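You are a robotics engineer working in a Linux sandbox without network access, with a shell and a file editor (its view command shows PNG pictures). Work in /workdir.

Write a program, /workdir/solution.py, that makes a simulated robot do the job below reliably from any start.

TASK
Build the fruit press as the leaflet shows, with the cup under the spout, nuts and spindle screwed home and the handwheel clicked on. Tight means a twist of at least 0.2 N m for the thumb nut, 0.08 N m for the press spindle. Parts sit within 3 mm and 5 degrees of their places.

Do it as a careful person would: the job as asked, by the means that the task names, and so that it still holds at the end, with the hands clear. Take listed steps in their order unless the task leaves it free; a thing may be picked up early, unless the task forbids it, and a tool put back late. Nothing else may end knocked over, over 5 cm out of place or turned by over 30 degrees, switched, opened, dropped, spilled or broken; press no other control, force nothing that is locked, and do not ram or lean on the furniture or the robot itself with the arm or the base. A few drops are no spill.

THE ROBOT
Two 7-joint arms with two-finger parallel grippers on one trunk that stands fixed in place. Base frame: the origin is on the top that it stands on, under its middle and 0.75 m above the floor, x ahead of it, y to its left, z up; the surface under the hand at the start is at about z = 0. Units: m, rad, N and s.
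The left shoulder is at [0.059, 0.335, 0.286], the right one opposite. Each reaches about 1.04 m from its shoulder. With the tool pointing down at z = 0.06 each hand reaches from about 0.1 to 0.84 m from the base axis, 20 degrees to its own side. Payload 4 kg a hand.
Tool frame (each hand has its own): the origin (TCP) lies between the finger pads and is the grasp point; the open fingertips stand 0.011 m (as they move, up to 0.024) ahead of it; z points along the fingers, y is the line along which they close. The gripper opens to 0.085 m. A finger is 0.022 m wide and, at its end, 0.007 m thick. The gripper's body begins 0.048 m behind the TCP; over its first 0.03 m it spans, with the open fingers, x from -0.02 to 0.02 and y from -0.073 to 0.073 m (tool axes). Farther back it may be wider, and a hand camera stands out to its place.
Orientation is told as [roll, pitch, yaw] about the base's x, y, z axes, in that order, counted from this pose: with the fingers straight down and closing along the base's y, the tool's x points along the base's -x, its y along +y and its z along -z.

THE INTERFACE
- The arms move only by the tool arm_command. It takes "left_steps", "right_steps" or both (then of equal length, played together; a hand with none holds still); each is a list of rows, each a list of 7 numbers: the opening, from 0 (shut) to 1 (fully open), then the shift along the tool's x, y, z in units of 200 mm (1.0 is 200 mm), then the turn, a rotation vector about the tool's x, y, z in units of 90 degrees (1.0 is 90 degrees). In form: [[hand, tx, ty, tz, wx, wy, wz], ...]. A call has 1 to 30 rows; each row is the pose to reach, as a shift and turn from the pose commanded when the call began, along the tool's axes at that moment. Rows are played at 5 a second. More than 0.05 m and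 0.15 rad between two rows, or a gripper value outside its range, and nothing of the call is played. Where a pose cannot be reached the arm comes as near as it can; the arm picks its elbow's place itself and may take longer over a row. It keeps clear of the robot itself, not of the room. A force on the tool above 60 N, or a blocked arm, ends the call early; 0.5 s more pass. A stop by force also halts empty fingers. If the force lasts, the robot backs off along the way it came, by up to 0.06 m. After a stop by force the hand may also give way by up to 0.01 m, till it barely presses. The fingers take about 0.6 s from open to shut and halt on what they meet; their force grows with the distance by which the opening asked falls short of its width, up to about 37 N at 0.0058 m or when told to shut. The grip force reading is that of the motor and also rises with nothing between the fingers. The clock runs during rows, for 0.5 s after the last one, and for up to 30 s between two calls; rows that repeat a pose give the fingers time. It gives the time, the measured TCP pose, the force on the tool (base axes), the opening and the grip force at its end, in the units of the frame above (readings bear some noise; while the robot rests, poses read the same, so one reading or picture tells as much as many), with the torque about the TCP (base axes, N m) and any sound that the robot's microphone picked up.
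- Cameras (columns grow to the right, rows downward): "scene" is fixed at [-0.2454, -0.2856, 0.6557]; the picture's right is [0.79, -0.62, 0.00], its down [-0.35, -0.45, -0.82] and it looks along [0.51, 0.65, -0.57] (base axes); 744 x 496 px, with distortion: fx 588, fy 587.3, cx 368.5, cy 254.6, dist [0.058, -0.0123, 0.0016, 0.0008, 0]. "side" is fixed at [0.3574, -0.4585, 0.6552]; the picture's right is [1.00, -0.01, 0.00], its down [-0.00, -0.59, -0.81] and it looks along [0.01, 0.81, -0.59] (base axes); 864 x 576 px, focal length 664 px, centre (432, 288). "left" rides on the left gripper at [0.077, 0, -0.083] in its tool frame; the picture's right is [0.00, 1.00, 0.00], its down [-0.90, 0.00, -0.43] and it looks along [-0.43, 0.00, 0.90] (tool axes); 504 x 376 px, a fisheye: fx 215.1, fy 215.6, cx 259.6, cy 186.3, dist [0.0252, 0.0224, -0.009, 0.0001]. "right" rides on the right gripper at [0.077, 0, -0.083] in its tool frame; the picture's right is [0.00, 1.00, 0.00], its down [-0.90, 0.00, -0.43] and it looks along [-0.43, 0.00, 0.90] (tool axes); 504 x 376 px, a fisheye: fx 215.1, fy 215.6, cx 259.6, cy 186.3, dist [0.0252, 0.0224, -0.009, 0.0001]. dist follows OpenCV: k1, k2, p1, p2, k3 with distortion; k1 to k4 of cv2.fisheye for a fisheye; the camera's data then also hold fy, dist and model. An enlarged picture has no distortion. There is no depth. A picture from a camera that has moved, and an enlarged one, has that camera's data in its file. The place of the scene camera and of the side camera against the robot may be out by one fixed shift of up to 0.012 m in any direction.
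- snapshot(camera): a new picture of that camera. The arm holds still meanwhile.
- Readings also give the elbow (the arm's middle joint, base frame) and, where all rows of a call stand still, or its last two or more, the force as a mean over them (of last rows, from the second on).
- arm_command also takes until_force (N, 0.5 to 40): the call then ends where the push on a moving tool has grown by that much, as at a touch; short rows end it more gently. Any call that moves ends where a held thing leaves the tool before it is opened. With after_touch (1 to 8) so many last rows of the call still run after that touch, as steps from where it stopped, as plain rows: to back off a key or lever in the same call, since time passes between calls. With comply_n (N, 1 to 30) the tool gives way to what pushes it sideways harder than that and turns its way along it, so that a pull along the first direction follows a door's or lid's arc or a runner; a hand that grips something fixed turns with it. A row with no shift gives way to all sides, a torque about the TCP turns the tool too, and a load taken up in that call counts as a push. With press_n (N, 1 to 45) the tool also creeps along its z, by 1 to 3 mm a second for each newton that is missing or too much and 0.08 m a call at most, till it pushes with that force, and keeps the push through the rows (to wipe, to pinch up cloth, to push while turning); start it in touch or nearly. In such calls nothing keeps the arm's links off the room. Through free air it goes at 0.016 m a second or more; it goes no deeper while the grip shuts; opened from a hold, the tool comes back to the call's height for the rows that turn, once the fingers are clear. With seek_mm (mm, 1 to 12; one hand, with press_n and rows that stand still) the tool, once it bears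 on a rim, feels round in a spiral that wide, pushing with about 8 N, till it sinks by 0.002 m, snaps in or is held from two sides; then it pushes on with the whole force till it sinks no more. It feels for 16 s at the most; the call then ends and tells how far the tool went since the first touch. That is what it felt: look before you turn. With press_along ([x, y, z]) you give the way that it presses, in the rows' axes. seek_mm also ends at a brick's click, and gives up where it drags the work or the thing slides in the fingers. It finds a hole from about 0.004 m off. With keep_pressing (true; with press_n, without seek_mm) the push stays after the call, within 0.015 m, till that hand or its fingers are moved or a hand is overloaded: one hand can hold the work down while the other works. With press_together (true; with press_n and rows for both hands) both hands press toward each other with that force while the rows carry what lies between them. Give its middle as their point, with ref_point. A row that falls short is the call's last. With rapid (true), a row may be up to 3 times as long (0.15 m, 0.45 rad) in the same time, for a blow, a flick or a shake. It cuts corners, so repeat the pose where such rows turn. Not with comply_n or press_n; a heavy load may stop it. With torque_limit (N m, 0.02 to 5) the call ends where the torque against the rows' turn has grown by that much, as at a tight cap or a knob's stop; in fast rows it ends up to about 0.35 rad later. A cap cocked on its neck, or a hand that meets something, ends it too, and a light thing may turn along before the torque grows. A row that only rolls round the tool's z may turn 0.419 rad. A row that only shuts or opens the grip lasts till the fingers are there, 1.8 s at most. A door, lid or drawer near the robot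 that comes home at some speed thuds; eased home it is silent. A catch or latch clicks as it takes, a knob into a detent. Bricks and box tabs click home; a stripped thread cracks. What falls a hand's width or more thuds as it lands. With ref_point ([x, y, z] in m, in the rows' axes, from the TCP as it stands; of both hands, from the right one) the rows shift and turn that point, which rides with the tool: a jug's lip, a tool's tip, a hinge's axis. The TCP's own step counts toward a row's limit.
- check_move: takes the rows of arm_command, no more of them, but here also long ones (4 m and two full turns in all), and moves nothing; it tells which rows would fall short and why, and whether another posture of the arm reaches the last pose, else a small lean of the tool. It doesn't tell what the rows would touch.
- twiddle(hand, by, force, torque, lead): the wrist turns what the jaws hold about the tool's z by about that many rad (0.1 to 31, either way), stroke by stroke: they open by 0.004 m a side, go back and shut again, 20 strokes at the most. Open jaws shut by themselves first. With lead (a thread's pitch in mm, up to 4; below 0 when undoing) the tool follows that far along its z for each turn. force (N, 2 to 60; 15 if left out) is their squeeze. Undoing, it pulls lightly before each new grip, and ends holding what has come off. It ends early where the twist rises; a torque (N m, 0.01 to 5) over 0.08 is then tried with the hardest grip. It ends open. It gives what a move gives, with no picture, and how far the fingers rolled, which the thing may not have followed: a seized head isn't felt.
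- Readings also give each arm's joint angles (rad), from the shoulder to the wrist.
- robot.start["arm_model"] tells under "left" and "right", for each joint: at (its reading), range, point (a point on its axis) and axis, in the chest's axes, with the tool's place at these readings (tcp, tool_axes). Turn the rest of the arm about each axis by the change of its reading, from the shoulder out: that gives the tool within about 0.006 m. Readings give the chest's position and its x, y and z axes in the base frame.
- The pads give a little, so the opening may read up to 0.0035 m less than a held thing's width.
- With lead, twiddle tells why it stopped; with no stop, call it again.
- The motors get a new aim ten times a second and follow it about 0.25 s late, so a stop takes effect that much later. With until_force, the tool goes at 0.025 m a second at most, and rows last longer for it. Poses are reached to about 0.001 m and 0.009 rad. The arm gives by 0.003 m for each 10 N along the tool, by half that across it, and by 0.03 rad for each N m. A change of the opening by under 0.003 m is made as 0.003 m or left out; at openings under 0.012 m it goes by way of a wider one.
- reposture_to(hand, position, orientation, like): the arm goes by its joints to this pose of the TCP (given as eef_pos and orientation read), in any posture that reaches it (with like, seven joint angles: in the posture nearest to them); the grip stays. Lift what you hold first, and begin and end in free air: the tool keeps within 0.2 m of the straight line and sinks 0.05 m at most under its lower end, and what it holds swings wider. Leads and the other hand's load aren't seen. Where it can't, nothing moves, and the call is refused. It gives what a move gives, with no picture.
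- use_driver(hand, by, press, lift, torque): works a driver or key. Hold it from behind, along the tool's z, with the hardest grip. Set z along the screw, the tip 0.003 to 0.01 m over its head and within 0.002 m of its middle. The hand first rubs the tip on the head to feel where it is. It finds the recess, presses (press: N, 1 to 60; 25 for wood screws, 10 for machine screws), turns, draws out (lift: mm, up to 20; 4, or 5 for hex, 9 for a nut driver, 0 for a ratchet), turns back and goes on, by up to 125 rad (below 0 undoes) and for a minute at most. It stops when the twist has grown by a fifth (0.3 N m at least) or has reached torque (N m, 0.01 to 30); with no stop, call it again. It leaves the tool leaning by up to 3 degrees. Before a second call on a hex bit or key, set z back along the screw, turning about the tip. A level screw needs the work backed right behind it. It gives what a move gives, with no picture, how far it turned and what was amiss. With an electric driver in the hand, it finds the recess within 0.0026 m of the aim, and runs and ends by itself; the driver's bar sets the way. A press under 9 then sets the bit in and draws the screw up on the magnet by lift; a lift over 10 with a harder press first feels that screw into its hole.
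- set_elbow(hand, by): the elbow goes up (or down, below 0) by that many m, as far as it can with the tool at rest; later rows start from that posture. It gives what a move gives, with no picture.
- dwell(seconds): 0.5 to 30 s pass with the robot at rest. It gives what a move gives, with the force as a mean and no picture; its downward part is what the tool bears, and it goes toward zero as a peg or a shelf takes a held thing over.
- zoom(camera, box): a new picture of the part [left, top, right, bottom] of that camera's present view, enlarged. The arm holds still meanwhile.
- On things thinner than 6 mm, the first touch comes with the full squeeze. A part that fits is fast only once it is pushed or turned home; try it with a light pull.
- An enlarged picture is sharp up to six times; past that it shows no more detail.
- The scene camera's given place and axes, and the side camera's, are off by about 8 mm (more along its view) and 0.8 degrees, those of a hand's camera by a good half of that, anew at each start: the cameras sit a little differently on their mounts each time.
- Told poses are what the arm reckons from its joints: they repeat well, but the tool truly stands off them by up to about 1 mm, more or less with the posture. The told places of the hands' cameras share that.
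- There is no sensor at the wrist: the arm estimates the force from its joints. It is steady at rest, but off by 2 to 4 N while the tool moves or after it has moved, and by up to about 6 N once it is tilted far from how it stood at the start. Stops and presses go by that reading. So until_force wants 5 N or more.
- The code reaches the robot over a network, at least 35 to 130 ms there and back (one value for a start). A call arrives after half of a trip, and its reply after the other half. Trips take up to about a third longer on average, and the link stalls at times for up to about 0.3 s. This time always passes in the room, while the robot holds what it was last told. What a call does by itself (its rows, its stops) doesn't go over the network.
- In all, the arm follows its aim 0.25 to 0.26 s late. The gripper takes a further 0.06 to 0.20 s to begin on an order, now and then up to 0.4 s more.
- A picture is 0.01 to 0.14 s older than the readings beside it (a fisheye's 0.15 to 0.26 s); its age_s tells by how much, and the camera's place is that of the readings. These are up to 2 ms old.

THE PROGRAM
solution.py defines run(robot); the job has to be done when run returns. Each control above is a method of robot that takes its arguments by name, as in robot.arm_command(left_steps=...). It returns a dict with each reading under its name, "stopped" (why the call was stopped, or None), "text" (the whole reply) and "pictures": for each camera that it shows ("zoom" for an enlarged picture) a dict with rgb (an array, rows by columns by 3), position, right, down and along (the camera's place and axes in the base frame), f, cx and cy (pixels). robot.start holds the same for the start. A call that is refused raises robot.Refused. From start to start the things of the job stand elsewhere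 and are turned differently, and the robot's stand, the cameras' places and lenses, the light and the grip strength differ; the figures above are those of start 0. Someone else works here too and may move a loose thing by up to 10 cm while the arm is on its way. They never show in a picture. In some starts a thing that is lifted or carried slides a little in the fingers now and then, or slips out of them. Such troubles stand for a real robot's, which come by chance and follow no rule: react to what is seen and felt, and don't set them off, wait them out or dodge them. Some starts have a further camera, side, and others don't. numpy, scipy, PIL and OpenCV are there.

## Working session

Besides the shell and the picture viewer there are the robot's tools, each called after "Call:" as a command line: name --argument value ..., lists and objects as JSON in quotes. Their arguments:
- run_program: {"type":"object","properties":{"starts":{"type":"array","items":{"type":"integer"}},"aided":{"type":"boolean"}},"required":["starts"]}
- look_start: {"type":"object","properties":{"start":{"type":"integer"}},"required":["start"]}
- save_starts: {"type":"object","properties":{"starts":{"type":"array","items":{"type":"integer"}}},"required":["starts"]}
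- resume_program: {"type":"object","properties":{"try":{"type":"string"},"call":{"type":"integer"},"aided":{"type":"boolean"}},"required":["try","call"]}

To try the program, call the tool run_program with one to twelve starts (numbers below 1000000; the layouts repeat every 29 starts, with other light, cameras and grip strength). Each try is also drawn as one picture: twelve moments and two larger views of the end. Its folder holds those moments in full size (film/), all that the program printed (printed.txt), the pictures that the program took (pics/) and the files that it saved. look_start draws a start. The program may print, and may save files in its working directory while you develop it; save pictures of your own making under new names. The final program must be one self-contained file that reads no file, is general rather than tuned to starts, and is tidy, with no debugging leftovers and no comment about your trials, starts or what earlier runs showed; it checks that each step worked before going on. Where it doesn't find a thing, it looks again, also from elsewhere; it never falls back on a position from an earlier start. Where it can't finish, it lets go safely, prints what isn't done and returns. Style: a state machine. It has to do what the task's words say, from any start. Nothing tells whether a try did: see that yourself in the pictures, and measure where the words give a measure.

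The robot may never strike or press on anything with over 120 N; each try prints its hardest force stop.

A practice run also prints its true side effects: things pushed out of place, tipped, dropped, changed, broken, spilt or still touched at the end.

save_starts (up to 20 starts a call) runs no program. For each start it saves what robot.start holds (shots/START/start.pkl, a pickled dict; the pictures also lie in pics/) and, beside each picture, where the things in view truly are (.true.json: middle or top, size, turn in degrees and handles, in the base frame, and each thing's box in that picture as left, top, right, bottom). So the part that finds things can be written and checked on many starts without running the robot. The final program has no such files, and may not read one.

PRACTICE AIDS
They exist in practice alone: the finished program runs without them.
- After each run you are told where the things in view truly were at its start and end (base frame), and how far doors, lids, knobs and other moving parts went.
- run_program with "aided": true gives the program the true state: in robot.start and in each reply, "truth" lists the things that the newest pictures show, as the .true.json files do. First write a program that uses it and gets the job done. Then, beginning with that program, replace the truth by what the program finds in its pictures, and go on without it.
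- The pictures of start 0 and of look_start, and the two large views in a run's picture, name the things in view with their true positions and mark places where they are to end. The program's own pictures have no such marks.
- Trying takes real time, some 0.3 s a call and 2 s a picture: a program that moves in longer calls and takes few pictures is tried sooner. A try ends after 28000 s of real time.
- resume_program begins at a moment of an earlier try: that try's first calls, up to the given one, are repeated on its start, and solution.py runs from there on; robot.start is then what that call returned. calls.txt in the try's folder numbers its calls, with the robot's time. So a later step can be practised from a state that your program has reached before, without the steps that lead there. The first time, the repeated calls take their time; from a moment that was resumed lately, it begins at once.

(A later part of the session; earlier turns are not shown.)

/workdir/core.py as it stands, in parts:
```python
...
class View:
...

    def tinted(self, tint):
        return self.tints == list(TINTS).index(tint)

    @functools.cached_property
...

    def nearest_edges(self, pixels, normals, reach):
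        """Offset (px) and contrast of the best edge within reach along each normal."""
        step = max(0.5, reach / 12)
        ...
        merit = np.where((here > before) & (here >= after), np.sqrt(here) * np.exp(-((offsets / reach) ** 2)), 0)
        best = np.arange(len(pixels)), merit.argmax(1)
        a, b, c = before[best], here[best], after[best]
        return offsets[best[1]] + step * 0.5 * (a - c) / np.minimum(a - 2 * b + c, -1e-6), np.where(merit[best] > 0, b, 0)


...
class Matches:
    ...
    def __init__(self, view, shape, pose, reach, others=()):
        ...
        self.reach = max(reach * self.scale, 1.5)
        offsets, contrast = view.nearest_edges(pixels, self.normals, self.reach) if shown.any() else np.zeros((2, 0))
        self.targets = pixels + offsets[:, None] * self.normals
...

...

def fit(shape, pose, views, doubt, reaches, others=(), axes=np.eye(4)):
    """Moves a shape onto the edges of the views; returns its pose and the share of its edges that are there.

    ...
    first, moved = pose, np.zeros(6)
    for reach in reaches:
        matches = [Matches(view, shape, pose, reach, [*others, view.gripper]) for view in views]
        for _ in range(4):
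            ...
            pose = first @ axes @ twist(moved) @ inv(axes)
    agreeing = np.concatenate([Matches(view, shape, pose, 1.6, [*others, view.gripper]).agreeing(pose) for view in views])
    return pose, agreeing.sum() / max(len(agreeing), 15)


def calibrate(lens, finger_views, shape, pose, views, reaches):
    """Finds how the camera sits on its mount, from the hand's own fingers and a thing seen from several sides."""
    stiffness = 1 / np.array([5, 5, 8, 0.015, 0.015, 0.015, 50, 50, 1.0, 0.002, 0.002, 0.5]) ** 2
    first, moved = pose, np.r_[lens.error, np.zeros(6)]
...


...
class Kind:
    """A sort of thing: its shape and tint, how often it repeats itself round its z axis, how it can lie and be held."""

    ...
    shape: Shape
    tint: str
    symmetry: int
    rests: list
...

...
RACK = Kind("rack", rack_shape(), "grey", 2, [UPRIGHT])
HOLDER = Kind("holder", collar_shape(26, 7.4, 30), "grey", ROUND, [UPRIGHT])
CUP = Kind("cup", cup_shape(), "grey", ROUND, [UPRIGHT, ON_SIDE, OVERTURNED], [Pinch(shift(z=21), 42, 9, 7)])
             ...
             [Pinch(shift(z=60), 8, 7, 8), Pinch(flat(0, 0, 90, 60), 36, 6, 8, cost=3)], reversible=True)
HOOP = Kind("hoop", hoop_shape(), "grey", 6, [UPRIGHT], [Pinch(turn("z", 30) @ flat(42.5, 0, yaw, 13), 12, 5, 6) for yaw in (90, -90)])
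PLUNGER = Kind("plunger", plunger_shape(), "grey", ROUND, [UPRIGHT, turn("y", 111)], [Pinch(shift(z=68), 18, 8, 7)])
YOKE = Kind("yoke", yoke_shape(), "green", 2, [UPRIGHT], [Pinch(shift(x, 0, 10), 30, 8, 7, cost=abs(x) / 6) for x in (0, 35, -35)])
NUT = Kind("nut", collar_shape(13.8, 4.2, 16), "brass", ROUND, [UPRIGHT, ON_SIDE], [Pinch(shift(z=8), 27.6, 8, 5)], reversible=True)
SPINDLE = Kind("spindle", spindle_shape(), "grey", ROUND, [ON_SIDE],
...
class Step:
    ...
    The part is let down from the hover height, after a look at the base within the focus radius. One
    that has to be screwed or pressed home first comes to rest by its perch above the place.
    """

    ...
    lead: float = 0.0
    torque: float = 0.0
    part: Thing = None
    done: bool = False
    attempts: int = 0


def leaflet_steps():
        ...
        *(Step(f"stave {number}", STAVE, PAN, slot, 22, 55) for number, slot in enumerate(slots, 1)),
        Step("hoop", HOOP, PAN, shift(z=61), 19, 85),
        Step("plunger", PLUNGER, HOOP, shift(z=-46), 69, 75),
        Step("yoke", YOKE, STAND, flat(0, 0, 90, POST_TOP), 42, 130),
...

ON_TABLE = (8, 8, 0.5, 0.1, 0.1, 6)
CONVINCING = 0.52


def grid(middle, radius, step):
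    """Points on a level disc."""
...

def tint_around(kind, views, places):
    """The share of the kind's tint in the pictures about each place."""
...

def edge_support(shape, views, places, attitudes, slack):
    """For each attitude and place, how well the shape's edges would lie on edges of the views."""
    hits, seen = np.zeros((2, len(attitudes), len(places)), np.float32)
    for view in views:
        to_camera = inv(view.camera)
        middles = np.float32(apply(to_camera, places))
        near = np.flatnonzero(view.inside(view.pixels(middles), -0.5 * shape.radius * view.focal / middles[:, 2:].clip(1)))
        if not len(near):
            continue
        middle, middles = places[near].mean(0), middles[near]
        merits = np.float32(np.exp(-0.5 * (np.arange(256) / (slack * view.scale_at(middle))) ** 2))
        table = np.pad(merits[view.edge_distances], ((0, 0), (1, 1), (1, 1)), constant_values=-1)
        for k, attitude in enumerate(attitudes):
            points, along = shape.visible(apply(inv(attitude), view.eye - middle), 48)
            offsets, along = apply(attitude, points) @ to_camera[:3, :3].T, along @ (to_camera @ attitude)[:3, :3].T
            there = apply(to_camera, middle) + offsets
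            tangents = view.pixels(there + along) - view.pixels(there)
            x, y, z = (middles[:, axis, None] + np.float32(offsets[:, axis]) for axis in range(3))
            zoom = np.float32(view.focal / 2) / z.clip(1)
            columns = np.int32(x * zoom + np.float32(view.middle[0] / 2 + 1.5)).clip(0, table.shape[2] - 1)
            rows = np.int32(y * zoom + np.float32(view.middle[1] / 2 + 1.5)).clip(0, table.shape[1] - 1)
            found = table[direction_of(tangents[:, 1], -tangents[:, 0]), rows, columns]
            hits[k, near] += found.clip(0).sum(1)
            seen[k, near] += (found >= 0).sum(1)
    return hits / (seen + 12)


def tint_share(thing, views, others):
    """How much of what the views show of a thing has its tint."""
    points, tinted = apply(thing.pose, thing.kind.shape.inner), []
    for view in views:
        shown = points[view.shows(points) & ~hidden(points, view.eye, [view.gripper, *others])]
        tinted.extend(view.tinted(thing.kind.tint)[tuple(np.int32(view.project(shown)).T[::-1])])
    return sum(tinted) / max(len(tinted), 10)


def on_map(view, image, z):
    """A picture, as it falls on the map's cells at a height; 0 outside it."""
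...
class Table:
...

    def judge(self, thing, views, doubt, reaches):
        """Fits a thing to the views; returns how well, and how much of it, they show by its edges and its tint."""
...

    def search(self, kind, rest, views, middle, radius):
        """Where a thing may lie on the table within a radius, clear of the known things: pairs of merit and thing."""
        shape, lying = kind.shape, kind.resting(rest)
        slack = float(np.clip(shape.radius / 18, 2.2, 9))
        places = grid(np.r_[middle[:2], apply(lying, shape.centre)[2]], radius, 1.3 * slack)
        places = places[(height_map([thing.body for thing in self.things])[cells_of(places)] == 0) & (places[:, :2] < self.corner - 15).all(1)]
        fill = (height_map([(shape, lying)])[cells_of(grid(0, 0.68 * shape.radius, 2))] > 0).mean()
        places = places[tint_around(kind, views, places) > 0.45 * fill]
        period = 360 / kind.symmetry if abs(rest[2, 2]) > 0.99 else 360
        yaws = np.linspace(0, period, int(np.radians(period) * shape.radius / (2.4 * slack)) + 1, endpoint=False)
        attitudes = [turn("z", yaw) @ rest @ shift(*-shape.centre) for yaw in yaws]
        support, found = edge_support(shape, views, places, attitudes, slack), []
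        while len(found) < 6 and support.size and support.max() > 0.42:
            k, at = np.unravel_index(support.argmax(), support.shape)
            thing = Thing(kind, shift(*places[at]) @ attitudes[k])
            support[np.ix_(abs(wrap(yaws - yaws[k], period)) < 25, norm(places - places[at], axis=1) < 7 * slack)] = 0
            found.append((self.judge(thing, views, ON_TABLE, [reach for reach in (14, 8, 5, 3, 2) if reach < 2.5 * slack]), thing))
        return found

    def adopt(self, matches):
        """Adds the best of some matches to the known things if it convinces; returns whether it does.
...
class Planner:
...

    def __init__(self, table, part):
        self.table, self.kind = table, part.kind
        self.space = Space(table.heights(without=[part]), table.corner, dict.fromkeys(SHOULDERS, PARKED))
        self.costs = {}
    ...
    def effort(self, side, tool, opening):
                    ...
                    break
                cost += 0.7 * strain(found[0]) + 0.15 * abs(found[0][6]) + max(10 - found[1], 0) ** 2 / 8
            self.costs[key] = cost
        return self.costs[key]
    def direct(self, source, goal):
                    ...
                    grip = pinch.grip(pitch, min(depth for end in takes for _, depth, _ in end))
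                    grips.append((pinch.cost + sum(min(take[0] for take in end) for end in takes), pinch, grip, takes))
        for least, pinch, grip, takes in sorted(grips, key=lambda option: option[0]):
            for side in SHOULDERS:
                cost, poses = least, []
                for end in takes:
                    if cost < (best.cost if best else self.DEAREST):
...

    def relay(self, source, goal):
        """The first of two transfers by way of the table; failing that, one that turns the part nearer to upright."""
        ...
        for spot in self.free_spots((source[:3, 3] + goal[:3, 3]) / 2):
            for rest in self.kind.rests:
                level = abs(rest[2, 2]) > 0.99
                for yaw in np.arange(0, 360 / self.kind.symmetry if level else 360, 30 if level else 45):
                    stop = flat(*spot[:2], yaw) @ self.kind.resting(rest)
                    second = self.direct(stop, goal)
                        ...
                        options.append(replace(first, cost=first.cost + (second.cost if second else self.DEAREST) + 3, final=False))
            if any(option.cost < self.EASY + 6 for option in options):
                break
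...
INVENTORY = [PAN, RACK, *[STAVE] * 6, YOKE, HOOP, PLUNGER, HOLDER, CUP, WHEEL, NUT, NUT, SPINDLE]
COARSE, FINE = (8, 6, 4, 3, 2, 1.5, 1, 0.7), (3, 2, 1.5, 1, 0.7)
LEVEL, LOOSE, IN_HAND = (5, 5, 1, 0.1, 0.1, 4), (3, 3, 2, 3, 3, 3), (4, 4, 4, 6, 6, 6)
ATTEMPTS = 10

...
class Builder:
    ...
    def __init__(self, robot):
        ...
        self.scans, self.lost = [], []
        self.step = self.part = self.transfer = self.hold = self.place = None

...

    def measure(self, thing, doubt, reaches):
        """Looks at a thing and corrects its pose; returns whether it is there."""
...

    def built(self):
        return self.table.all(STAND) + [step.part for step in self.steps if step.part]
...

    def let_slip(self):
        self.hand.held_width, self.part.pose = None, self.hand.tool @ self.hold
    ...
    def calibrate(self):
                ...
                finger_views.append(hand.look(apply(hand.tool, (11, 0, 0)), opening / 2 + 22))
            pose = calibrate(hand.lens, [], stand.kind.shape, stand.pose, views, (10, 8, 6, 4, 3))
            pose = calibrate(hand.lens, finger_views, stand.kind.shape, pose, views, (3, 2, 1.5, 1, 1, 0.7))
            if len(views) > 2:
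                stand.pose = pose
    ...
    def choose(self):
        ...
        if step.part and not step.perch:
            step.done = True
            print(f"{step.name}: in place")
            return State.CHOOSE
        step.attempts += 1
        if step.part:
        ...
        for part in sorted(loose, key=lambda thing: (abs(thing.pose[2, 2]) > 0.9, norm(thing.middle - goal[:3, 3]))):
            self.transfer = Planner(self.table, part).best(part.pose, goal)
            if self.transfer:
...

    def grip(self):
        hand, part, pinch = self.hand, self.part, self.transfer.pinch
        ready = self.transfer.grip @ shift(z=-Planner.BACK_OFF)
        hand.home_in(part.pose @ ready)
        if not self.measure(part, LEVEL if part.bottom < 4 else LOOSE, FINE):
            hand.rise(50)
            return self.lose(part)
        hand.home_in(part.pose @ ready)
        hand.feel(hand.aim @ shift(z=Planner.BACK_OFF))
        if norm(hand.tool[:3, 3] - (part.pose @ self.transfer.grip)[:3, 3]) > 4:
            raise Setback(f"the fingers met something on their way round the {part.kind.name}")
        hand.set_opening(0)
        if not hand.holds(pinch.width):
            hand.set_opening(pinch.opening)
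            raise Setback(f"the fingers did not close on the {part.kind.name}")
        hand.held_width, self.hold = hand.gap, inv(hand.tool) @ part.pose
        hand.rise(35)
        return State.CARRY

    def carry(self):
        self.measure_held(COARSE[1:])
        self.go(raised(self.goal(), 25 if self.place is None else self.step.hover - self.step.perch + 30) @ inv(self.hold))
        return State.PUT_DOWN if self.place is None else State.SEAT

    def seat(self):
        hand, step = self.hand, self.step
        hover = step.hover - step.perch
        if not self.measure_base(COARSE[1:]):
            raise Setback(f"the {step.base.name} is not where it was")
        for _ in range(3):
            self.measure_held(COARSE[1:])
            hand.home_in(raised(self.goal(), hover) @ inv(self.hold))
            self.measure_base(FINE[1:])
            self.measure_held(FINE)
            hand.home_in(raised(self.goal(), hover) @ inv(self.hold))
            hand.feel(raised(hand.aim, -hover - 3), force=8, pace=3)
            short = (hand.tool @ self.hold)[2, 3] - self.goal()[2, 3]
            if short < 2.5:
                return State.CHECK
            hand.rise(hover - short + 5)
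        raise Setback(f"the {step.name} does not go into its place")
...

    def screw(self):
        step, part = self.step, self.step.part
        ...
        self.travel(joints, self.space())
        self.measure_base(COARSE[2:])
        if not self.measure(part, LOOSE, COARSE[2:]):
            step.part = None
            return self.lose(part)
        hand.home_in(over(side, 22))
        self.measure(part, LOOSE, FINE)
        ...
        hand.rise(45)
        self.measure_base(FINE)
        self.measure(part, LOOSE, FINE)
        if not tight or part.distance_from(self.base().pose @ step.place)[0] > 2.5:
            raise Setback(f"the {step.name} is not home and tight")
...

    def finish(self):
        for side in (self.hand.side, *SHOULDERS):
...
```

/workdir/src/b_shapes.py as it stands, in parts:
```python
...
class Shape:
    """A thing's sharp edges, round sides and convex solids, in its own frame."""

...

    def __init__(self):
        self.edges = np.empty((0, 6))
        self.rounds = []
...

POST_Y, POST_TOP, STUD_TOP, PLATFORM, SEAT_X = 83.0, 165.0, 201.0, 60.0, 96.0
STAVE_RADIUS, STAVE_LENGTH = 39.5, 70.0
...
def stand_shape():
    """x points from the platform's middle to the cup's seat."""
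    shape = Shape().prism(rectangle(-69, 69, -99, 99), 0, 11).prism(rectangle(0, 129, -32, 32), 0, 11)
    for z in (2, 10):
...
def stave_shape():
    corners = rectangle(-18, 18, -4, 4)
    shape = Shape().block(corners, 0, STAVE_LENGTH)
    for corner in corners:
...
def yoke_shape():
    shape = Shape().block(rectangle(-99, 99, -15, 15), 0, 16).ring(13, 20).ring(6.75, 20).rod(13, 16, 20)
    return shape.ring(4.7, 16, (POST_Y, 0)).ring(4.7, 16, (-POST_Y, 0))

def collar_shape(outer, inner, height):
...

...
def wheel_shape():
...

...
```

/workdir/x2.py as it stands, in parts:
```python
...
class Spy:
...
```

```bash
cd /workdir && export OMP_NUM_THREADS=1 OPENCV_FOR_THREADS_NUM=1; cp -r src tmp/src_027 && python3 - <<'EOF'
def edit(p,*pairs):
    s=open(p).read()
    for old,new in pairs:
        if isinstance(old,tuple):
            a=s.index(old[0]); b=s.index(old[1],a) if old[1] else len(s); s=s[:a]+new+s[b:]
        else:
            assert s.count(old)==1,(p,old,s.count(old)); s=s.replace(old,new)
    open(p,'w').write(s)
open('/workdir/dev/ed.py','w').write('''def edit(p,*pairs):
    p='/workdir/'+p; s=open(p).read()
    for old,new in pairs:
        if isinstance(old,tuple):
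            a=s.index(old[0]); b=s.index(old[1],a) if old[1] else len(s); s=s[:a]+new+s[b:]
        else:
            assert s.count(old)==1,(p,old,s.count(old)); s=s.replace(old,new)
    open(p,'w').write(s)
''')
edit('src/b_shapes.py',
('''    """A thing's sharp edges, round sides and convex solids, in its own frame."""''','''    """A thing's sharp edges, round sides and convex solids in its own frame, and its tints, the main one first."""'''),
('''    def __init__(self):
        self.edges''','''    def __init__(self, *tints):
        self.tints = tints or ("grey",)
        self.edges'''),
('83.0, 165.0, 201.0','83.0, 166.0, 201.0'),
('shape = Shape().prism(rectangle(-69','shape = Shape("green", "grey").prism(rectangle(-69'),
('shape = Shape().block(corners, 0, STAVE','shape = Shape("oak", "wood").block(corners, 0, STAVE'),
('shape = Shape().block(rectangle(-99','shape = Shape("green", "brass").block(rectangle(-99'),
('''def collar_shape(outer, inner, height):
    return Shape()''','''def collar_shape(tint, outer, inner, height):
    return Shape(tint)'''),
('return Shape().ring(27.3, 14)','return Shape("red").ring(27.3, 14)'),
)
edit('src/c_vision.py',
('''    def tinted(self, tint):
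        return self.tints == list(TINTS).index(tint)
''','''    def tinted(self, *tints):
        return np.array([name in tints for name in TINTS])[self.tints]
'''),
('''    def nearest_edges(self, pixels, normals, reach):
        """Offset (px) and contrast of the best edge within reach along each normal."""''','''    def nearest_edges(self, pixels, normals, reach, tints):
        """Offset (px) and contrast of the best edge within reach along each normal, beside one of the tints.

        Grey things mirror other tints, so any edge will do for them.
        """'''),
('''        best = np.arange(len(pixels)), merit.argmax(1)
''','''        if "grey" not in tints:
            grid = np.float32(pixels[:, None] + offsets[:, None] * normals[:, None])
            merit *= cv2.remap(cv2.dilate(np.uint8(self.tinted(*tints)), np.ones((7, 7))), grid, None, cv2.INTER_NEAREST)
        best = np.arange(len(pixels)), merit.argmax(1)
'''),
('view.nearest_edges(pixels, self.normals, self.reach)','view.nearest_edges(pixels, self.normals, self.reach, shape.tints)'),
(('def fit(','    agreeing = np.concatenate'),'''def fit(shape, pose, views, doubt, reaches, others=(), plane=np.eye(4)):
    """Moves a shape onto the edges of the views; returns its pose and the share of its edges that are there.

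    doubt is how far its middle may be off (3 in mm) and it may be turned (3 in degrees), along the axes of
    the plane. Its size is left a little free, so that a slight misfit does not pass for a change of distance.
    """
    stiffness = 1 / np.r_[doubt[:3], np.radians(doubt[3:]), 0.3 / shape.radius] ** 2
    axes = frame(shape.centre, pose[:3, :3].T @ plane[:3, :3])
    turned, lever = axes[:3, :3], np.cross(np.eye(3), shape.centre)
    to_own = np.block([[turned, lever @ turned], [np.zeros((3, 3)), turned]])
    first, moved = pose, np.zeros(7)
    for reach in reaches:
        matches = [Matches(view, shape, pose, reach, [*others, view.gripper]) for view in views]
        for _ in range(4):
            system, pull = np.diag(stiffness), stiffness * moved
            for match in matches:
                misses, weights, slopes, _ = match.linearise(pose)
                slopes = np.c_[slopes @ to_own, (slopes[:, :3] * (match.points - shape.centre)).sum(1)]
                system = system + slopes.T @ (slopes * weights[:, None])
                pull = pull + slopes.T @ (weights * (misses + slopes[:, 6] * moved[6]))
            moved = moved - np.linalg.solve(system, pull)
            pose = first @ axes @ twist(moved[:6]) @ inv(axes)
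'''),
(('def calibrate(','    stiffness = 1 / np.array([5'),'''def edge_support(shape, views, places, attitudes, slack):
    """For each attitude and place, how well the shape's edges would lie on edges of the views."""
    hits, seen = np.zeros((2, len(attitudes), len(places)), np.float32)
    for view in views:
        to_camera = inv(view.camera)
        middles = np.float32(apply(to_camera, places))
        near = np.flatnonzero(view.inside(view.pixels(middles), -0.5 * shape.radius * view.focal / middles[:, 2:].clip(1)))
        if not len(near):
            continue
        middle, middles = places[near].mean(0), middles[near]
        merits = np.float32(np.exp(-0.5 * (np.arange(256) / (slack * view.scale_at(middle))) ** 2))
        table = np.pad(merits[view.edge_distances], ((0, 0), (1, 1), (1, 1)), constant_values=-1)
        for k, attitude in enumerate(attitudes):
            points, along = shape.visible(apply(inv(attitude), view.eye - middle), 48)
            offsets, along = apply(attitude, points) @ to_camera[:3, :3].T, along @ (to_camera @ attitude)[:3, :3].T
            there = apply(to_camera, middle) + offsets
            tangents = view.pixels(there + along) - view.pixels(there)
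            x, y, z = (middles[:, axis, None] + np.float32(offsets[:, axis]) for axis in range(3))
            zoom = np.float32(view.focal / 2) / z.clip(1)
            columns = np.int32(x * zoom + np.float32(view.middle[0] / 2 + 1.5)).clip(0, table.shape[2] - 1)
            rows = np.int32(y * zoom + np.float32(view.middle[1] / 2 + 1.5)).clip(0, table.shape[1] - 1)
            found = table[direction_of(tangents[:, 1], -tangents[:, 0]), rows, columns]
            hits[k, near] += found.clip(0).sum(1)
            seen[k, near] += (found >= 0).sum(1)
    return hits / (seen + 12)


def calibrate(lens, finger_views, shape, pose, views):
    """Finds how the camera sits on its mount, from the hand's own fingers and a thing seen from several sides."""
    lens.error = np.zeros(6)
    shifts = np.mgrid[-9:9:0.8, -9:9:0.8, -16:16:1.5].reshape(3, -1).T
    support = sum(edge_support(view.gripper[0], [view], view.tool[:3, 3] - shifts @ view.camera[:3, :3].T, [frame(axes=view.tool[:3, :3])], 0.6)
                  for view in finger_views)
    lens.error[:3] = shifts[support.argmax()]
'''),
('''    for reach in reaches:
        fingers =''','''    for reach in (12, 10, 8, 6, 4, 3, 2, 1.5, 1, 1, 0.7):
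        fingers ='''),
)
import re
p='src/f_parts.py'; s=open(p).read()
s=s.replace('collar_shape(26,','collar_shape("grey", 26,').replace('collar_shape(13.8,','collar_shape("brass", 13.8,')
s=re.sub(r'(\)), "(green|grey|oak|brass|red)", ',r'\1, ',s).replace('    tint: str\n','').replace("its shape and tint, how","its shape, how")
open(p,'w').write(s)
edit('src/f_parts.py',
('flat(42.5, 0, yaw, 13), 12, 5, 6)','flat(42.5, 0, yaw, 13), 12, 5, 4.5)'),
('''    that has to be screwed or pressed home first comes to rest by its perch above the place.
''','''    that has to be screwed or pressed home first comes to rest by its perch above the place. One whose
    grip would get in the way is let go by its drop above it.
'''),
('''    torque: float = 0.0
''','''    torque: float = 0.0
    drop: float = 0.0
'''),
('''    attempts: int = 0
''','''    attempts: int = 0
    failures: list = field(default_factory=list)
'''),
('shift(z=61), 19, 85)','shift(z=61), 19, 85, drop=5.5)'),
('shift(z=-46), 69','shift(z=-45), 68'),
)
edit('src/g_search.py',
(('ON_TABLE =','def grid'),'''ON_TABLE = (8, 8, 0.5, 0.1, 0.1, 6)
CONVINCING, PLAIN = 0.55, 0.8


'''),
(('def tint_around','def on_map'),'''def tint_around(shape, views, places):
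    """The share of a shape's tint in the pictures about each place."""
    total, count = np.zeros((2, len(places)))
    for view in views:
        pixels = view.project(places)
        shown = view.inside(pixels, 0)
        if shown.any():
            size = int(min(1.2 * shape.radius * view.scale_at(places[shown].mean(0)), 400)) + 1
            columns, rows = np.int32(pixels[shown]).T
            total[shown] += cv2.blur(np.float32(view.tinted(shape.tints[0])), (size, size))[rows, columns]
            count[shown] += 1
    return total / np.maximum(count, 1)


def tint_share(shape, pose, views, others):
    """How much of what the views show of a shape has its tint."""
    points, tinted = apply(pose, shape.inner), []
    for view in views:
        shown = points[view.shows(points) & ~hidden(points, view.eye, [view.gripper, *others])]
        tinted.extend(view.tinted(shape.tints[0])[tuple(np.int32(view.project(shown)).T[::-1])])
    return sum(tinted) / max(len(tinted), 10)


def judge(shape, pose, views, doubt, reaches, others, plane=np.eye(4)):
    """Fits a shape to the views; returns how well they show it by its edges and its tint, and its pose."""
    views = [view for view in views if view.shows(apply(pose, shape.inner)).sum() > 10]
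    if not views:
        return 0.0, pose
    pose, share = fit(shape, pose, views, doubt, reaches, others, plane)
    return share * np.sqrt(min(tint_share(shape, pose, views, others) / 0.75, 1)), pose


def exposure(shape, pose, views, others):
    """How much of a shape the views have in sight."""
    points = apply(pose, shape.edges[::3, :3])
    return np.any([view.shows(points) & ~hidden(points, view.eye, [view.gripper, *others]) for view in views], 0).mean()


def likely_poses(shape, views, places, attitudes, slack, apart):
    """The few places and attitudes, no two alike, at which the views best show a shape's edges."""
    attitudes, found = np.array(attitudes), []
    support = edge_support(shape, views, places, attitudes @ shift(*-shape.centre), slack)
    while len(found) < 6 and support.size and support.max() > 0.4:
        k, at = np.unravel_index(support.argmax(), support.shape)
        found.append(shift(*places[at]) @ attitudes[k] @ shift(*-shape.centre))
        alike = (attitudes * attitudes[k]).sum((1, 2)) > 2 + 2 * np.cos(np.radians(25))
        support[np.ix_(alike, norm(places - places[at], axis=1) < apart)] = 0
    return found


def poses_near(kind, pose, views, plane):
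    """Likely poses of a thing that has shifted and turned a little within a plane."""
    axes, shape = frame(axes=plane[:3, :3]), kind.shape
    spins = kind.symmetry == ROUND and abs(pose[:3, 2] @ plane[:3, 2]) > 0.99
    angles = [0] if spins else np.linspace(-24, 24, 2 * int(shape.radius / 6) + 3)
    attitudes = [axes @ turn("z", angle) @ axes.T @ frame(axes=pose[:3, :3]) for angle in angles]
    return likely_poses(shape, views, apply(pose, shape.centre) + apply(axes, grid(0, 21, 1.5)), attitudes, 1.3, 4)


'''),
(('    def judge(self','    def adopt'),'''    def search(self, kind, rest, views, middle, radius):
        """Where a thing may lie on the table within a radius, clear of the known things: pairs of merit and thing."""
        shape, lying = kind.shape, kind.resting(rest)
        slack = float(np.clip(shape.radius / 18, 2.2, 9))
        places = grid(np.r_[middle[:2], apply(lying, shape.centre)[2]], radius, 1.3 * slack)
        places = places[(height_map([thing.body for thing in self.things])[cells_of(places)] == 0) & (places[:, :2] < self.corner - 15).all(1)]
        fill = (height_map([(shape, lying)])[cells_of(grid(0, 0.68 * shape.radius, 2))] > 0).mean()
        places = places[tint_around(shape, views, places) > 0.45 * fill]
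        period = 360 / kind.symmetry if abs(rest[2, 2]) > 0.99 else 360
        yaws = np.linspace(0, period, int(np.radians(period) * shape.radius / (2.4 * slack)) + 1, endpoint=False)
        found = []
        for pose in likely_poses(shape, views, places, [turn("z", yaw) @ rest for yaw in yaws], slack, 7 * slack):
            others = self.around(Thing(kind, pose))
            merit, pose = judge(shape, pose, views, ON_TABLE, [reach for reach in (14, 8, 5, 3, 2) if reach < 2.5 * slack], others)
            found.append((merit * min(exposure(shape, pose, views, others) / 0.7, 1), Thing(kind, pose)))
        return found

'''),
)
edit('src/h_plan.py',
('''    def __init__(self, table, part):
        self.table, self.kind = table, part.kind
''','''    def __init__(self, table, part, failures=()):
        self.table, self.kind, self.failures = table, part.kind, failures
'''),
('''                cost += 0.7 * strain(found[0]) + 0.15 * abs(found[0][6]) + max(10 - found[1], 0) ** 2 / 8
''','''                cost += 0.7 * strain(found[0]) + 0.15 * abs(found[0][6]) + max(10 - found[1], 0) ** 2 / 8
'''),
('''                cost, poses = least, []
''','''                cost, poses = least + 4 * sum(failed.side == side and failed.pinch is pinch for failed in self.failures), []
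'''),
('''    def relay(self, source, goal):''','''    def stops(self, spot):
        """The poses in which the part may rest at a spot."""
        for rest in self.kind.rests:
            level = abs(rest[2, 2]) > 0.99
            for yaw in np.arange(0, 360 / self.kind.symmetry if level else 360, 30 if level else 45):
                yield flat(*spot[:2], yaw) @ self.kind.resting(rest)

    def aside(self, transfer, hold, near):
        """Where a part that is in the hand can be put down, or None."""
        skin, options = hand_skin(transfer.pinch.opening), []
        for spot in self.free_spots(near):
            for pose in (pose for stop in self.stops(spot) for pose in self.alike(stop)):
                tool = pose @ inv(hold)
                if -tool[2, 2] > np.cos(np.radians(self.STEEPEST + 8)) and apply(tool, skin)[:, 2].min() > 0:
                    options.append((self.effort(transfer.side, tool, transfer.pinch.opening) + 8 * (1 + tool[2, 2]), pose))
            if any(cost < self.EASY for cost, _ in options):
                break
        cost, pose = min(options, key=lambda option: option[0], default=(np.inf, None))
        return pose if cost < self.DEAREST else None

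    def relay(self, source, goal):'''),
(('''            for rest in self.kind.rests:
                level = abs(rest[2, 2]) > 0.99
                for yaw in np.arange(0, 360 / self.kind.symmetry if level else 360, 30 if level else 45):
                    stop =''','            if any(option.cost < self.EASY + 6'),'''            for stop in self.stops(spot):
                second = self.direct(stop, goal)
                first = (second or stop[2, 2] > source[2, 2] + 0.5) and self.direct(source, stop)
                if first:
                    options.append(replace(first, cost=first.cost + (second.cost if second else self.DEAREST) + 3, final=False))
'''),
('''                    grips.append((pinch.cost + sum(min(take[0] for take in end) for end in takes), pinch, grip, takes))
''','''                    sight = (takes[1][0][2] @ grip)[2, :3] @ CAMERA_MOUNT[:3, 3] / norm(CAMERA_MOUNT[:3, 3])
                    cost = pinch.cost + sum(min(take[0] for take in end) for end in takes) + 8 * max(0.7 - sight, 0)
                    grips.append((cost, pinch, grip, takes))
'''),
)
edit('src/i_builder.py',
(('COARSE, FINE =','ATTEMPTS = 10'),'''COARSE, FINE = (6, 4, 3, 2, 1.5, 1, 0.7), (3, 2, 1.5, 1, 0.7)
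LEVEL, STEADY = (5, 5, 0.6, 0.1, 0.1, 4), (1.5, 1.5, 0.4, 0.05, 0.05, 1)
LOOSE, IN_HAND = (3, 3, 2, 3, 3, 3), (1.5, 1.5, 0.5, 0.8, 0.8, 2.5)
'''),
('self.step = self.part = self.transfer = self.hold = self.place = None','self.step = self.part = self.transfer = self.place = self.hold = self.first_hold = None'),
(('    def measure(self','    def built(self'),'''    def measure(self, thing, doubt, reaches, view=None, plane=np.eye(4)):
        """Looks at a thing and corrects its pose; returns whether it is there."""
        shape, others = thing.kind.shape, self.table.around(thing)
        views = [view or self.hand.look(thing.middle, shape.radius + reaches[0] + 10)]

        def better(match, poses, margin):
            rivals = [judge(shape, pose, views, doubt, FINE, others, plane) for pose in poses]
            return max([match, *rivals], key=lambda rival: rival[0] - margin * (rival is not match))

        match = judge(shape, thing.pose, views, doubt, reaches, others, plane)
        if match[0] < PLAIN:
            match = better(match, poses_near(thing.kind, thing.pose, views, plane), 0.08)
        if reaches is COARSE:
            match = better(match, [match[1] @ change for change in thing.kind.lookalikes], 0.04)
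        if match[0] > CONVINCING:
            thing.pose = match[1]
        return match[0] > CONVINCING

    def measure_held(self):
        """Sees how the part sits in the fingers, where it can only slide and turn between the pads."""
        tool, part = self.hand.tool, self.part
        for _ in range(3):
            view = self.hand.look(apply(tool @ self.hold, part.kind.shape.centre), part.kind.shape.radius + 14)
            part.pose = tool @ self.first_hold
            self.measure(part, IN_HAND, FINE, view, tool @ turn("x", 90))
            self.hold = inv(tool) @ part.pose
            if part.is_at(tool @ self.first_hold, 2.5, 3):
                break
            self.first_hold = self.hold

    def measure_base(self):
        """Looks at where the step's part is to go, and moves all that is built by what the picture corrects."""
        base, stand = self.base(), self.table.all(STAND)[0]
        if self.hand.held_width:
            self.part.pose = self.hand.tool @ self.hold
        self.move_built(flat(*stand.pose[:2, 3], yaw_of(stand.pose)) @ inv(stand.pose))
        place, before = apply(base.pose @ self.step.place, (0, 0, 0)), base.pose
        seen = self.measure(base, STEADY, FINE, self.hand.look(np.r_[place[:2], (place[2] + before[2, 3]) / 2 + 10], self.step.focus))
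        change, base.pose = base.pose @ inv(before), before
        self.move_built(change)
        return seen

    def move_built(self, change):
        for thing in self.built():
            thing.pose = change @ thing.pose

'''),
(('            pose = calibrate(hand.lens, [], ','            if len(views) > 2'),'''            pose = calibrate(hand.lens, finger_views, stand.kind.shape, stand.pose, views)
'''),
('''            step.done = True
            print(f"{step.name}: in place")
            return State.CHOOSE
''','''            return self.complete("in place")
'''),
('Planner(self.table, part).best','Planner(self.table, part, step.failures).best'),
('''    def let_slip(self):''','''    def complete(self, how):
        step = self.step
        step.done, step.part.pose = True, self.base().pose @ step.place
        print(f"{step.name}: {how}")
        return State.CHOOSE

    def let_slip(self):'''),
(('    def grip(self)','    def screw(self)'),'''    def grip(self):
        hand, part, pinch, grip = self.hand, self.part, self.transfer.pinch, self.transfer.grip
        ready = grip @ shift(z=-Planner.BACK_OFF)
        hand.home_in(part.pose @ ready)
        if not self.measure(part, LEVEL if part.bottom < 4 else LOOSE, FINE):
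            hand.rise(50)
            return self.lose(part)
        if not part.is_at(self.transfer.source, 8, 10):
            hand.rise(50)
            return State.CHOOSE
        hand.home_in(part.pose @ ready)
        hand.feel(hand.aim @ shift(z=Planner.BACK_OFF))
        if norm(hand.tool[:3, 3] - (part.pose @ grip)[:3, 3]) > 4:
            raise Setback(f"the fingers met something on their way round the {part.kind.name}")
        hand.set_opening(0)
        if not hand.holds(pinch.width):
            hand.set_opening(pinch.opening)
            raise Setback(f"the fingers did not close on the {part.kind.name}")
        hand.held_width = hand.gap
        self.hold = self.first_hold = twist(untwist(inv(hand.tool) @ part.pose @ grip) * (1, 0, 1, 0, 1, 0)) @ inv(grip)
        hand.rise(35)
        return State.CARRY

    def carry(self):
        self.measure_held()
        self.go(raised(self.goal(), 25 if self.place is None else self.step.hover - self.step.perch + 30) @ inv(self.hold))
        return State.PUT_DOWN if self.place is None else State.SEAT

    def seat(self):
        hand, step = self.hand, self.step
        hover = step.hover - step.perch

        def shortfall():
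            return (hand.tool @ self.hold)[2, 3] - self.goal()[2, 3] - step.drop

        if not self.measure_base():
            raise Setback(f"the {step.base.name} is not where it was")
        for attempt in range(3):
            self.measure_held()
            hand.home_in(raised(self.goal(), hover) @ inv(self.hold))
            self.measure_base()
            self.measure_held()
            hand.home_in(raised(self.goal(), hover) @ inv(self.hold))
            hand.feel(raised(hand.aim, (step.drop or -3) - hover), force=8, pace=3)
            if attempt and shortfall() > 2.5:
                hand.play([hand.aim] * 4, press_n=8, seek_mm=4, press_along=(-hand.aim[2, :3]).tolist())
            if shortfall() < 2.5:
                return State.CHECK
            hand.rise(hover - step.drop - shortfall() + 5)
        raise Setback(f"the {step.name} does not go into its place")

    def put_down(self):
        self.measure_held()
        if not self.hand.feel(raised(self.goal(), 12) @ inv(self.hold)):
            self.hand.feel(raised(self.hand.aim, -17), force=6, pace=2.5)
        return State.CHECK

    def check(self):
        hand, part = self.hand, self.part
        part.pose = raised(hand.tool @ self.hold, 0 if self.place is None else -self.step.drop)
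        hand.set_opening(self.transfer.pinch.opening)
        hand.rise(45)
        return State.CHOOSE if self.measure(part, LOOSE, COARSE) else self.lose(part)

'''),
('''        self.measure_base(COARSE[2:])
        if not self.measure(part, LOOSE, COARSE[2:]):
            step.part = None
            return self.lose(part)
        hand.home_in(over(side, 22))''','''        self.measure_base()
        if not self.measure(part, LOOSE, FINE):
            step.part = None
            return self.lose(part)
        hand.home_in(over(side, 22))'''),
('''        self.measure_base(FINE)
        self.measure(part, LOOSE, FINE)
''','''        self.measure_base()
        self.measure(part, LOOSE, FINE)
'''),
('''        step.done = True
        print(f"{step.name}: screwed home")
        return State.CHOOSE
''','''        return self.complete("screwed home")
'''),
(('        self.measure_base(FINE)\n        if not self.measure(part, LOOSE, COARSE[2:])','    def finish'),'''        self.measure_base()
        if not self.measure(part, LOOSE, FINE):
            step.part = None
            return self.lose(part)
        if not part.is_at(self.base().pose @ step.place, 3.5 if clicked else 1.2, 5):
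            raise Setback(f"the {step.name} has not clicked on")
        return self.complete("clicked on")

    def recover(self):
        hand = self.hand
        hand.rise(25 if hand.held_width else 40)
        if self.transfer:
            self.step.failures.append(self.transfer)
        if not hand.held_width:
            return State.CHOOSE if self.table.all(STAND) else State.SURVEY
        self.transfer.goal, self.place = Planner(self.table, self.part).aside(self.transfer, self.hold, hand.tool[:3, 3]), None
        if self.transfer.goal is None:
            self.transfer.goal = self.transfer.source
        return State.CARRY

'''),
)
edit('x2.py',
(('_measure = Builder.measure','_adopt = '),'''_measure = Builder.measure
def measure(s, thing, *a, **k):
    before = thing.pose; LOG['merits'] = []; r = _measure(s, thing, *a, **k); v = LOG['last']; m = LOG['merits']
    say(f'  v{v.n}', 'base' if a[0] is STEADY else 'held' if a[0] is IN_HAND else 'measure', thing.kind.name, 'OK' if r else 'FAIL', '%.2f' % m[0], '(%.2f of %d)' % (max(m[1:]), len(m) - 1) if m[1:] else '', 'd', diff(before, thing.pose), '->', show(thing.pose))
    cv2.imwrite(f'v{v.n:03d}.jpg', draw(v, [thing.body], s.table.around(thing)))
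    return r
Builder.measure = measure
_judge = judge
def judge(*a, **k):
    r = _judge(*a, **k); LOG.setdefault('merits', []).append(r[0]); return r
'''),
("import pickle, time, os, sys, traceback","import pickle, time, os, sys, traceback, warnings\nwarnings.filterwarnings('ignore', 'Gimbal')"),
("            if r.get('stopped') or","            if 'seek_mm' in k: say('  SEEK', r['text'].split('time_s')[0][:300].replace('\\n', ' '))\n            if r.get('stopped') or"),
)
EOF
python3 build.py x2.py; python3 -m pyflakes solution.py 2>&1 | head; cat > dev/re1.py <<'EOF'
"""replay the logged looks of old runs through the new measure"""
from rv import *
import core,re,collections,time
M=collections.defaultdict(list); b=Builder.__new__(Builder); mer=[]
_j=core.judge
def J(*a,**k): r=_j(*a,**k); mer.append(r[0]); return r
core.judge=J
for r in sys.argv[1:]:
    R=Run(r); st=''
    for l in open(R.dir+'/log.txt'):
        m=re.match(r'\[.*?\] ([A-Z_]+) ',l)
        if m: st=m[1]
        m=re.search(r'v(\d+) (measure|base|held) (\w+) (OK|FAIL)',l)
        if not m: continue
        n=int(m[1]); v=R.view(n); b.table=R.table(n); t=min(b.table.all(K[m[3]]),key=lambda t:norm(v.project(t.middle)-252)+norm(t.middle-v.tool[:3,3])); p0=t.pose; mer.clear()
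        ctx='base' if m[2]=='base' else 'held' if st in('CARRY','SEAT','PUT_DOWN') else 'free'
        ok=b.measure(t,*{'base':(STEADY,FINE,v),'held':(IN_HAND,FINE,v,v.tool@turn('x',90)),'free':(LEVEL if t.bottom<4 else LOOSE,COARSE,v)}[ctx]); M[m[3],ctx].append(max(mer))
        if max(mer)<.62 or max(mer)>mer[0]+.08: print(r[-7:],n,st,m[3],m[4],'%.2f %.2f'%(mer[0],max(mer)),np.round(t.distance_from(p0),1),end=' | ')
k0=None
for k in sorted(M):
    print(('\n'+k[0] if k[0]!=k0 else ''),k[1],'%.2f/%.2f/%.2f'%(min(M[k]),np.percentile(M[k],20),np.median(M[k])),end=''); k0=k[0]
EOF
python3 dev/re1.py 027_start0 027_start9 027_start2 027_start34 027_start3
```

```text
1794 lines
python3.13: No module named pyflakes
_start0 65 SEAT cup OK 0.74 0.95 [12.9 23.8] | _start0 151 SEAT nut OK 0.79 0.92 [11.5 15.9] | _start0 172 SCREW nut OK 0.79 0.93 [1.5 0.5] | _start0 178 CARRY nut OK 0.65 0.76 [8.6 8. ] | _start0 199 SCREW nut OK 0.79 0.98 [1.6 0.7] | _start9 156 SEAT nut OK 0.53 0.60 [0. 0.] | _start9 157 SEAT yoke OK 0.55 0.55 [0.6 0. ] | _start9 158 SEAT nut OK 0.56 0.60 [0.1 0.1] | _start9 159 SEAT nut OK 0.54 0.58 [0. 0.] | _start9 160 SEAT yoke OK 0.56 0.56 [0.2 0.1] | _start9 161 SEAT nut OK 0.56 0.61 [0.1 0.1] | _start9 162 CHECK nut OK 0.51 0.51 [0. 0.] | _start9 183 CARRY nut OK 0.59 0.61 [0.3 0.1] | _start9 203 SCREW nut OK 0.78 0.90 [1.4 0.7] | _start9 253 SEAT handwheel FAIL 0.27 0.28 [0. 0.] | _start9 255 SEAT handwheel FAIL 0.31 0.31 [0. 0.] | _start9 256 CHECK handwheel OK 0.50 0.50 [0. 0.] | _start2 100 SEAT stave OK 0.50 0.56 [0. 0.] | _start2 101 CARRY stave OK 0.34 0.36 [0. 0.] | _start2 102 PUT_DOWN stave FAIL 0.27 0.27 [0. 0.] | _start2 103 CHECK stave FAIL 0.00 0.18 [0. 0.] | _start2 109 CARRY stave OK 0.49 0.82 [ 5.9 10.6] | _start2 121 SEAT stave OK 0.73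 0.82 [2.6 3.2] | _start2 156 PUT_DOWN hoop OK 0.40 0.93 [8.2 8.9] | _start2 157 CARRY hoop FAIL 0.27 0.97 [21.1  5.7] | _start2 158 PUT_DOWN hoop FAIL 0.30 0.97 [21.3  5.8] | _start2 159 CARRY hoop FAIL 0.23 0.75 [20.7  7.3] | _start2 160 PUT_DOWN hoop FAIL 0.24 0.81 [21.8  8.7] | _start2 161 CARRY hoop FAIL 0.27 0.67 [20.2 10.1] | _start2 162 PUT_DOWN hoop FAIL 0.30 0.70 [21.1 10.9] | _start2 163 CARRY hoop FAIL 0.31 0.68 [20.4 14.1] | _start2 164 PUT_DOWN hoop FAIL 0.34 0.34 [0. 0.] | _start2 165 CARRY hoop FAIL 0.30 0.65 [20.3 16.3] | _start2 166 PUT_DOWN hoop FAIL 0.31 0.67 [20.3 16.2] | _start2 167 CHECK hoop FAIL 0.18 0.18 [0. 0.] | _start2 173 CARRY hoop OK 0.78 0.86 [4.5 5.1] | _start2 186 CHECK hoop OK 0.58 0.74 [1.4 0.6] | _start2 198 SEAT hoop OK 0.53 0.55 [0. 0.] | _start2 200 SEAT hoop OK 0.59 0.59 [0.5 0.2] | _start2 212 GRIP nut OK 0.60 0.60 [0.7 0. ] | _start2 213 CARRY nut OK 0.79 0.89 [8.5 7.9] | _start2 215 SEAT nut OK 0.71 0.92 [6.5 7.6] | _start2 216 SEAT yoke OK 0.58 0.58 [0.3 0. ] | _start2 217 SEAT nut OK 0.64 0.86 [6.5 7.7] | _start2 234 SCREW nut OK 0.76 0.89 [1.5 0.2] | _start2 238 GRIP nut OK 0.35 0.35 [0. 0.] | _start2 239 CARRY nut OK 0.48 0.51 [0. 0.] | _start2 241 SEAT nut OK 0.79 0.96 [8.6 7.8] | _start2 258 SCREW nut OK 0.80 0.96 [1.6 0.7] | _start2 260 SCREW nut OK 0.67 0.94 [3.2 0.9] | _start2 267 CHECK spindle FAIL 0.27 0.93 [8.3 0.1] | _start2 296 SEAT handwheel OK 0.29 0.29 [0. 0.] | _start2 298 SEAT handwheel FAIL 0.27 0.27 [0. 0.] | _start2 299 CHECK handwheel OK 0.59 0.60 [0.3 0.2] | start34 70 SEAT stave OK 0.78 0.99 [2.7 4.9] | start34 71 CHECK stave OK 0.61 0.70 [ 5.8 13.5] | start34 72 APPROACH stave OK 0.73 0.85 [8.9 2.8] | start34 73 GRIP stave OK 0.71 0.84 [1.6 9.9] | start34 74 CARRY stave OK 0.75 1.00 [2.  9.1] | start34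 104 APPROACH stave FAIL 0.00 0.99 [5.9 0.4] | start34 138 APPROACH stave FAIL 0.00 0.99 [7.4 0.2] | start34 172 APPROACH stave FAIL 0.00 0.95 [12.1  7.7] | start34 239 APPROACH stave FAIL 0.00 0.95 [12.   4.8] | start34 306 APPROACH stave FAIL 0.57 0.98 [20.2  6. ] | _start3 49 GRIP cup FAIL 0.01 0.01 [0. 0.] | _start3 57 SEAT cup OK 0.71 0.82 [2.1 3.4] | _start3 59 SEAT cup OK 0.70 0.80 [8.3 0.8] | _start3 61 APPROACH pan OK 0.42 0.97 [13.4  0. ] | _start3 62 APPROACH pan OK 0.47 0.99 [ 10.1 122.3] | _start3 63 GRIP pan OK 0.51 1.00 [ 11.6 119.5] | _start3 64 APPROACH pan OK 0.49 0.98 [ 11.9 119.4] | 
cup free 0.01/0.87/0.98 held 0.69/0.77/0.82
handwheel free 0.50/0.80/0.93 held 0.27/0.29/0.87
hoop base 0.55/0.59/0.98 free 0.18/0.79/0.99 held 0.34/0.82/0.99
nut free 0.35/0.78/0.81 held 0.51/0.61/0.80
pan base 0.88/0.94/0.97 free 0.82/0.93/0.98 held 0.96/0.98/0.99
plunger free 0.98/0.99/0.99 held 0.92/0.96/0.98
spindle free 0.82/0.92/0.97 held 0.91/0.94/0.97
stand base 0.65/0.78/0.87
stave free 0.18/0.93/0.99 held 0.27/0.92/0.97
yoke base 0.55/0.76/0.89 free 0.93/0.94/0.95 held 0.71/0.87/0.97
```

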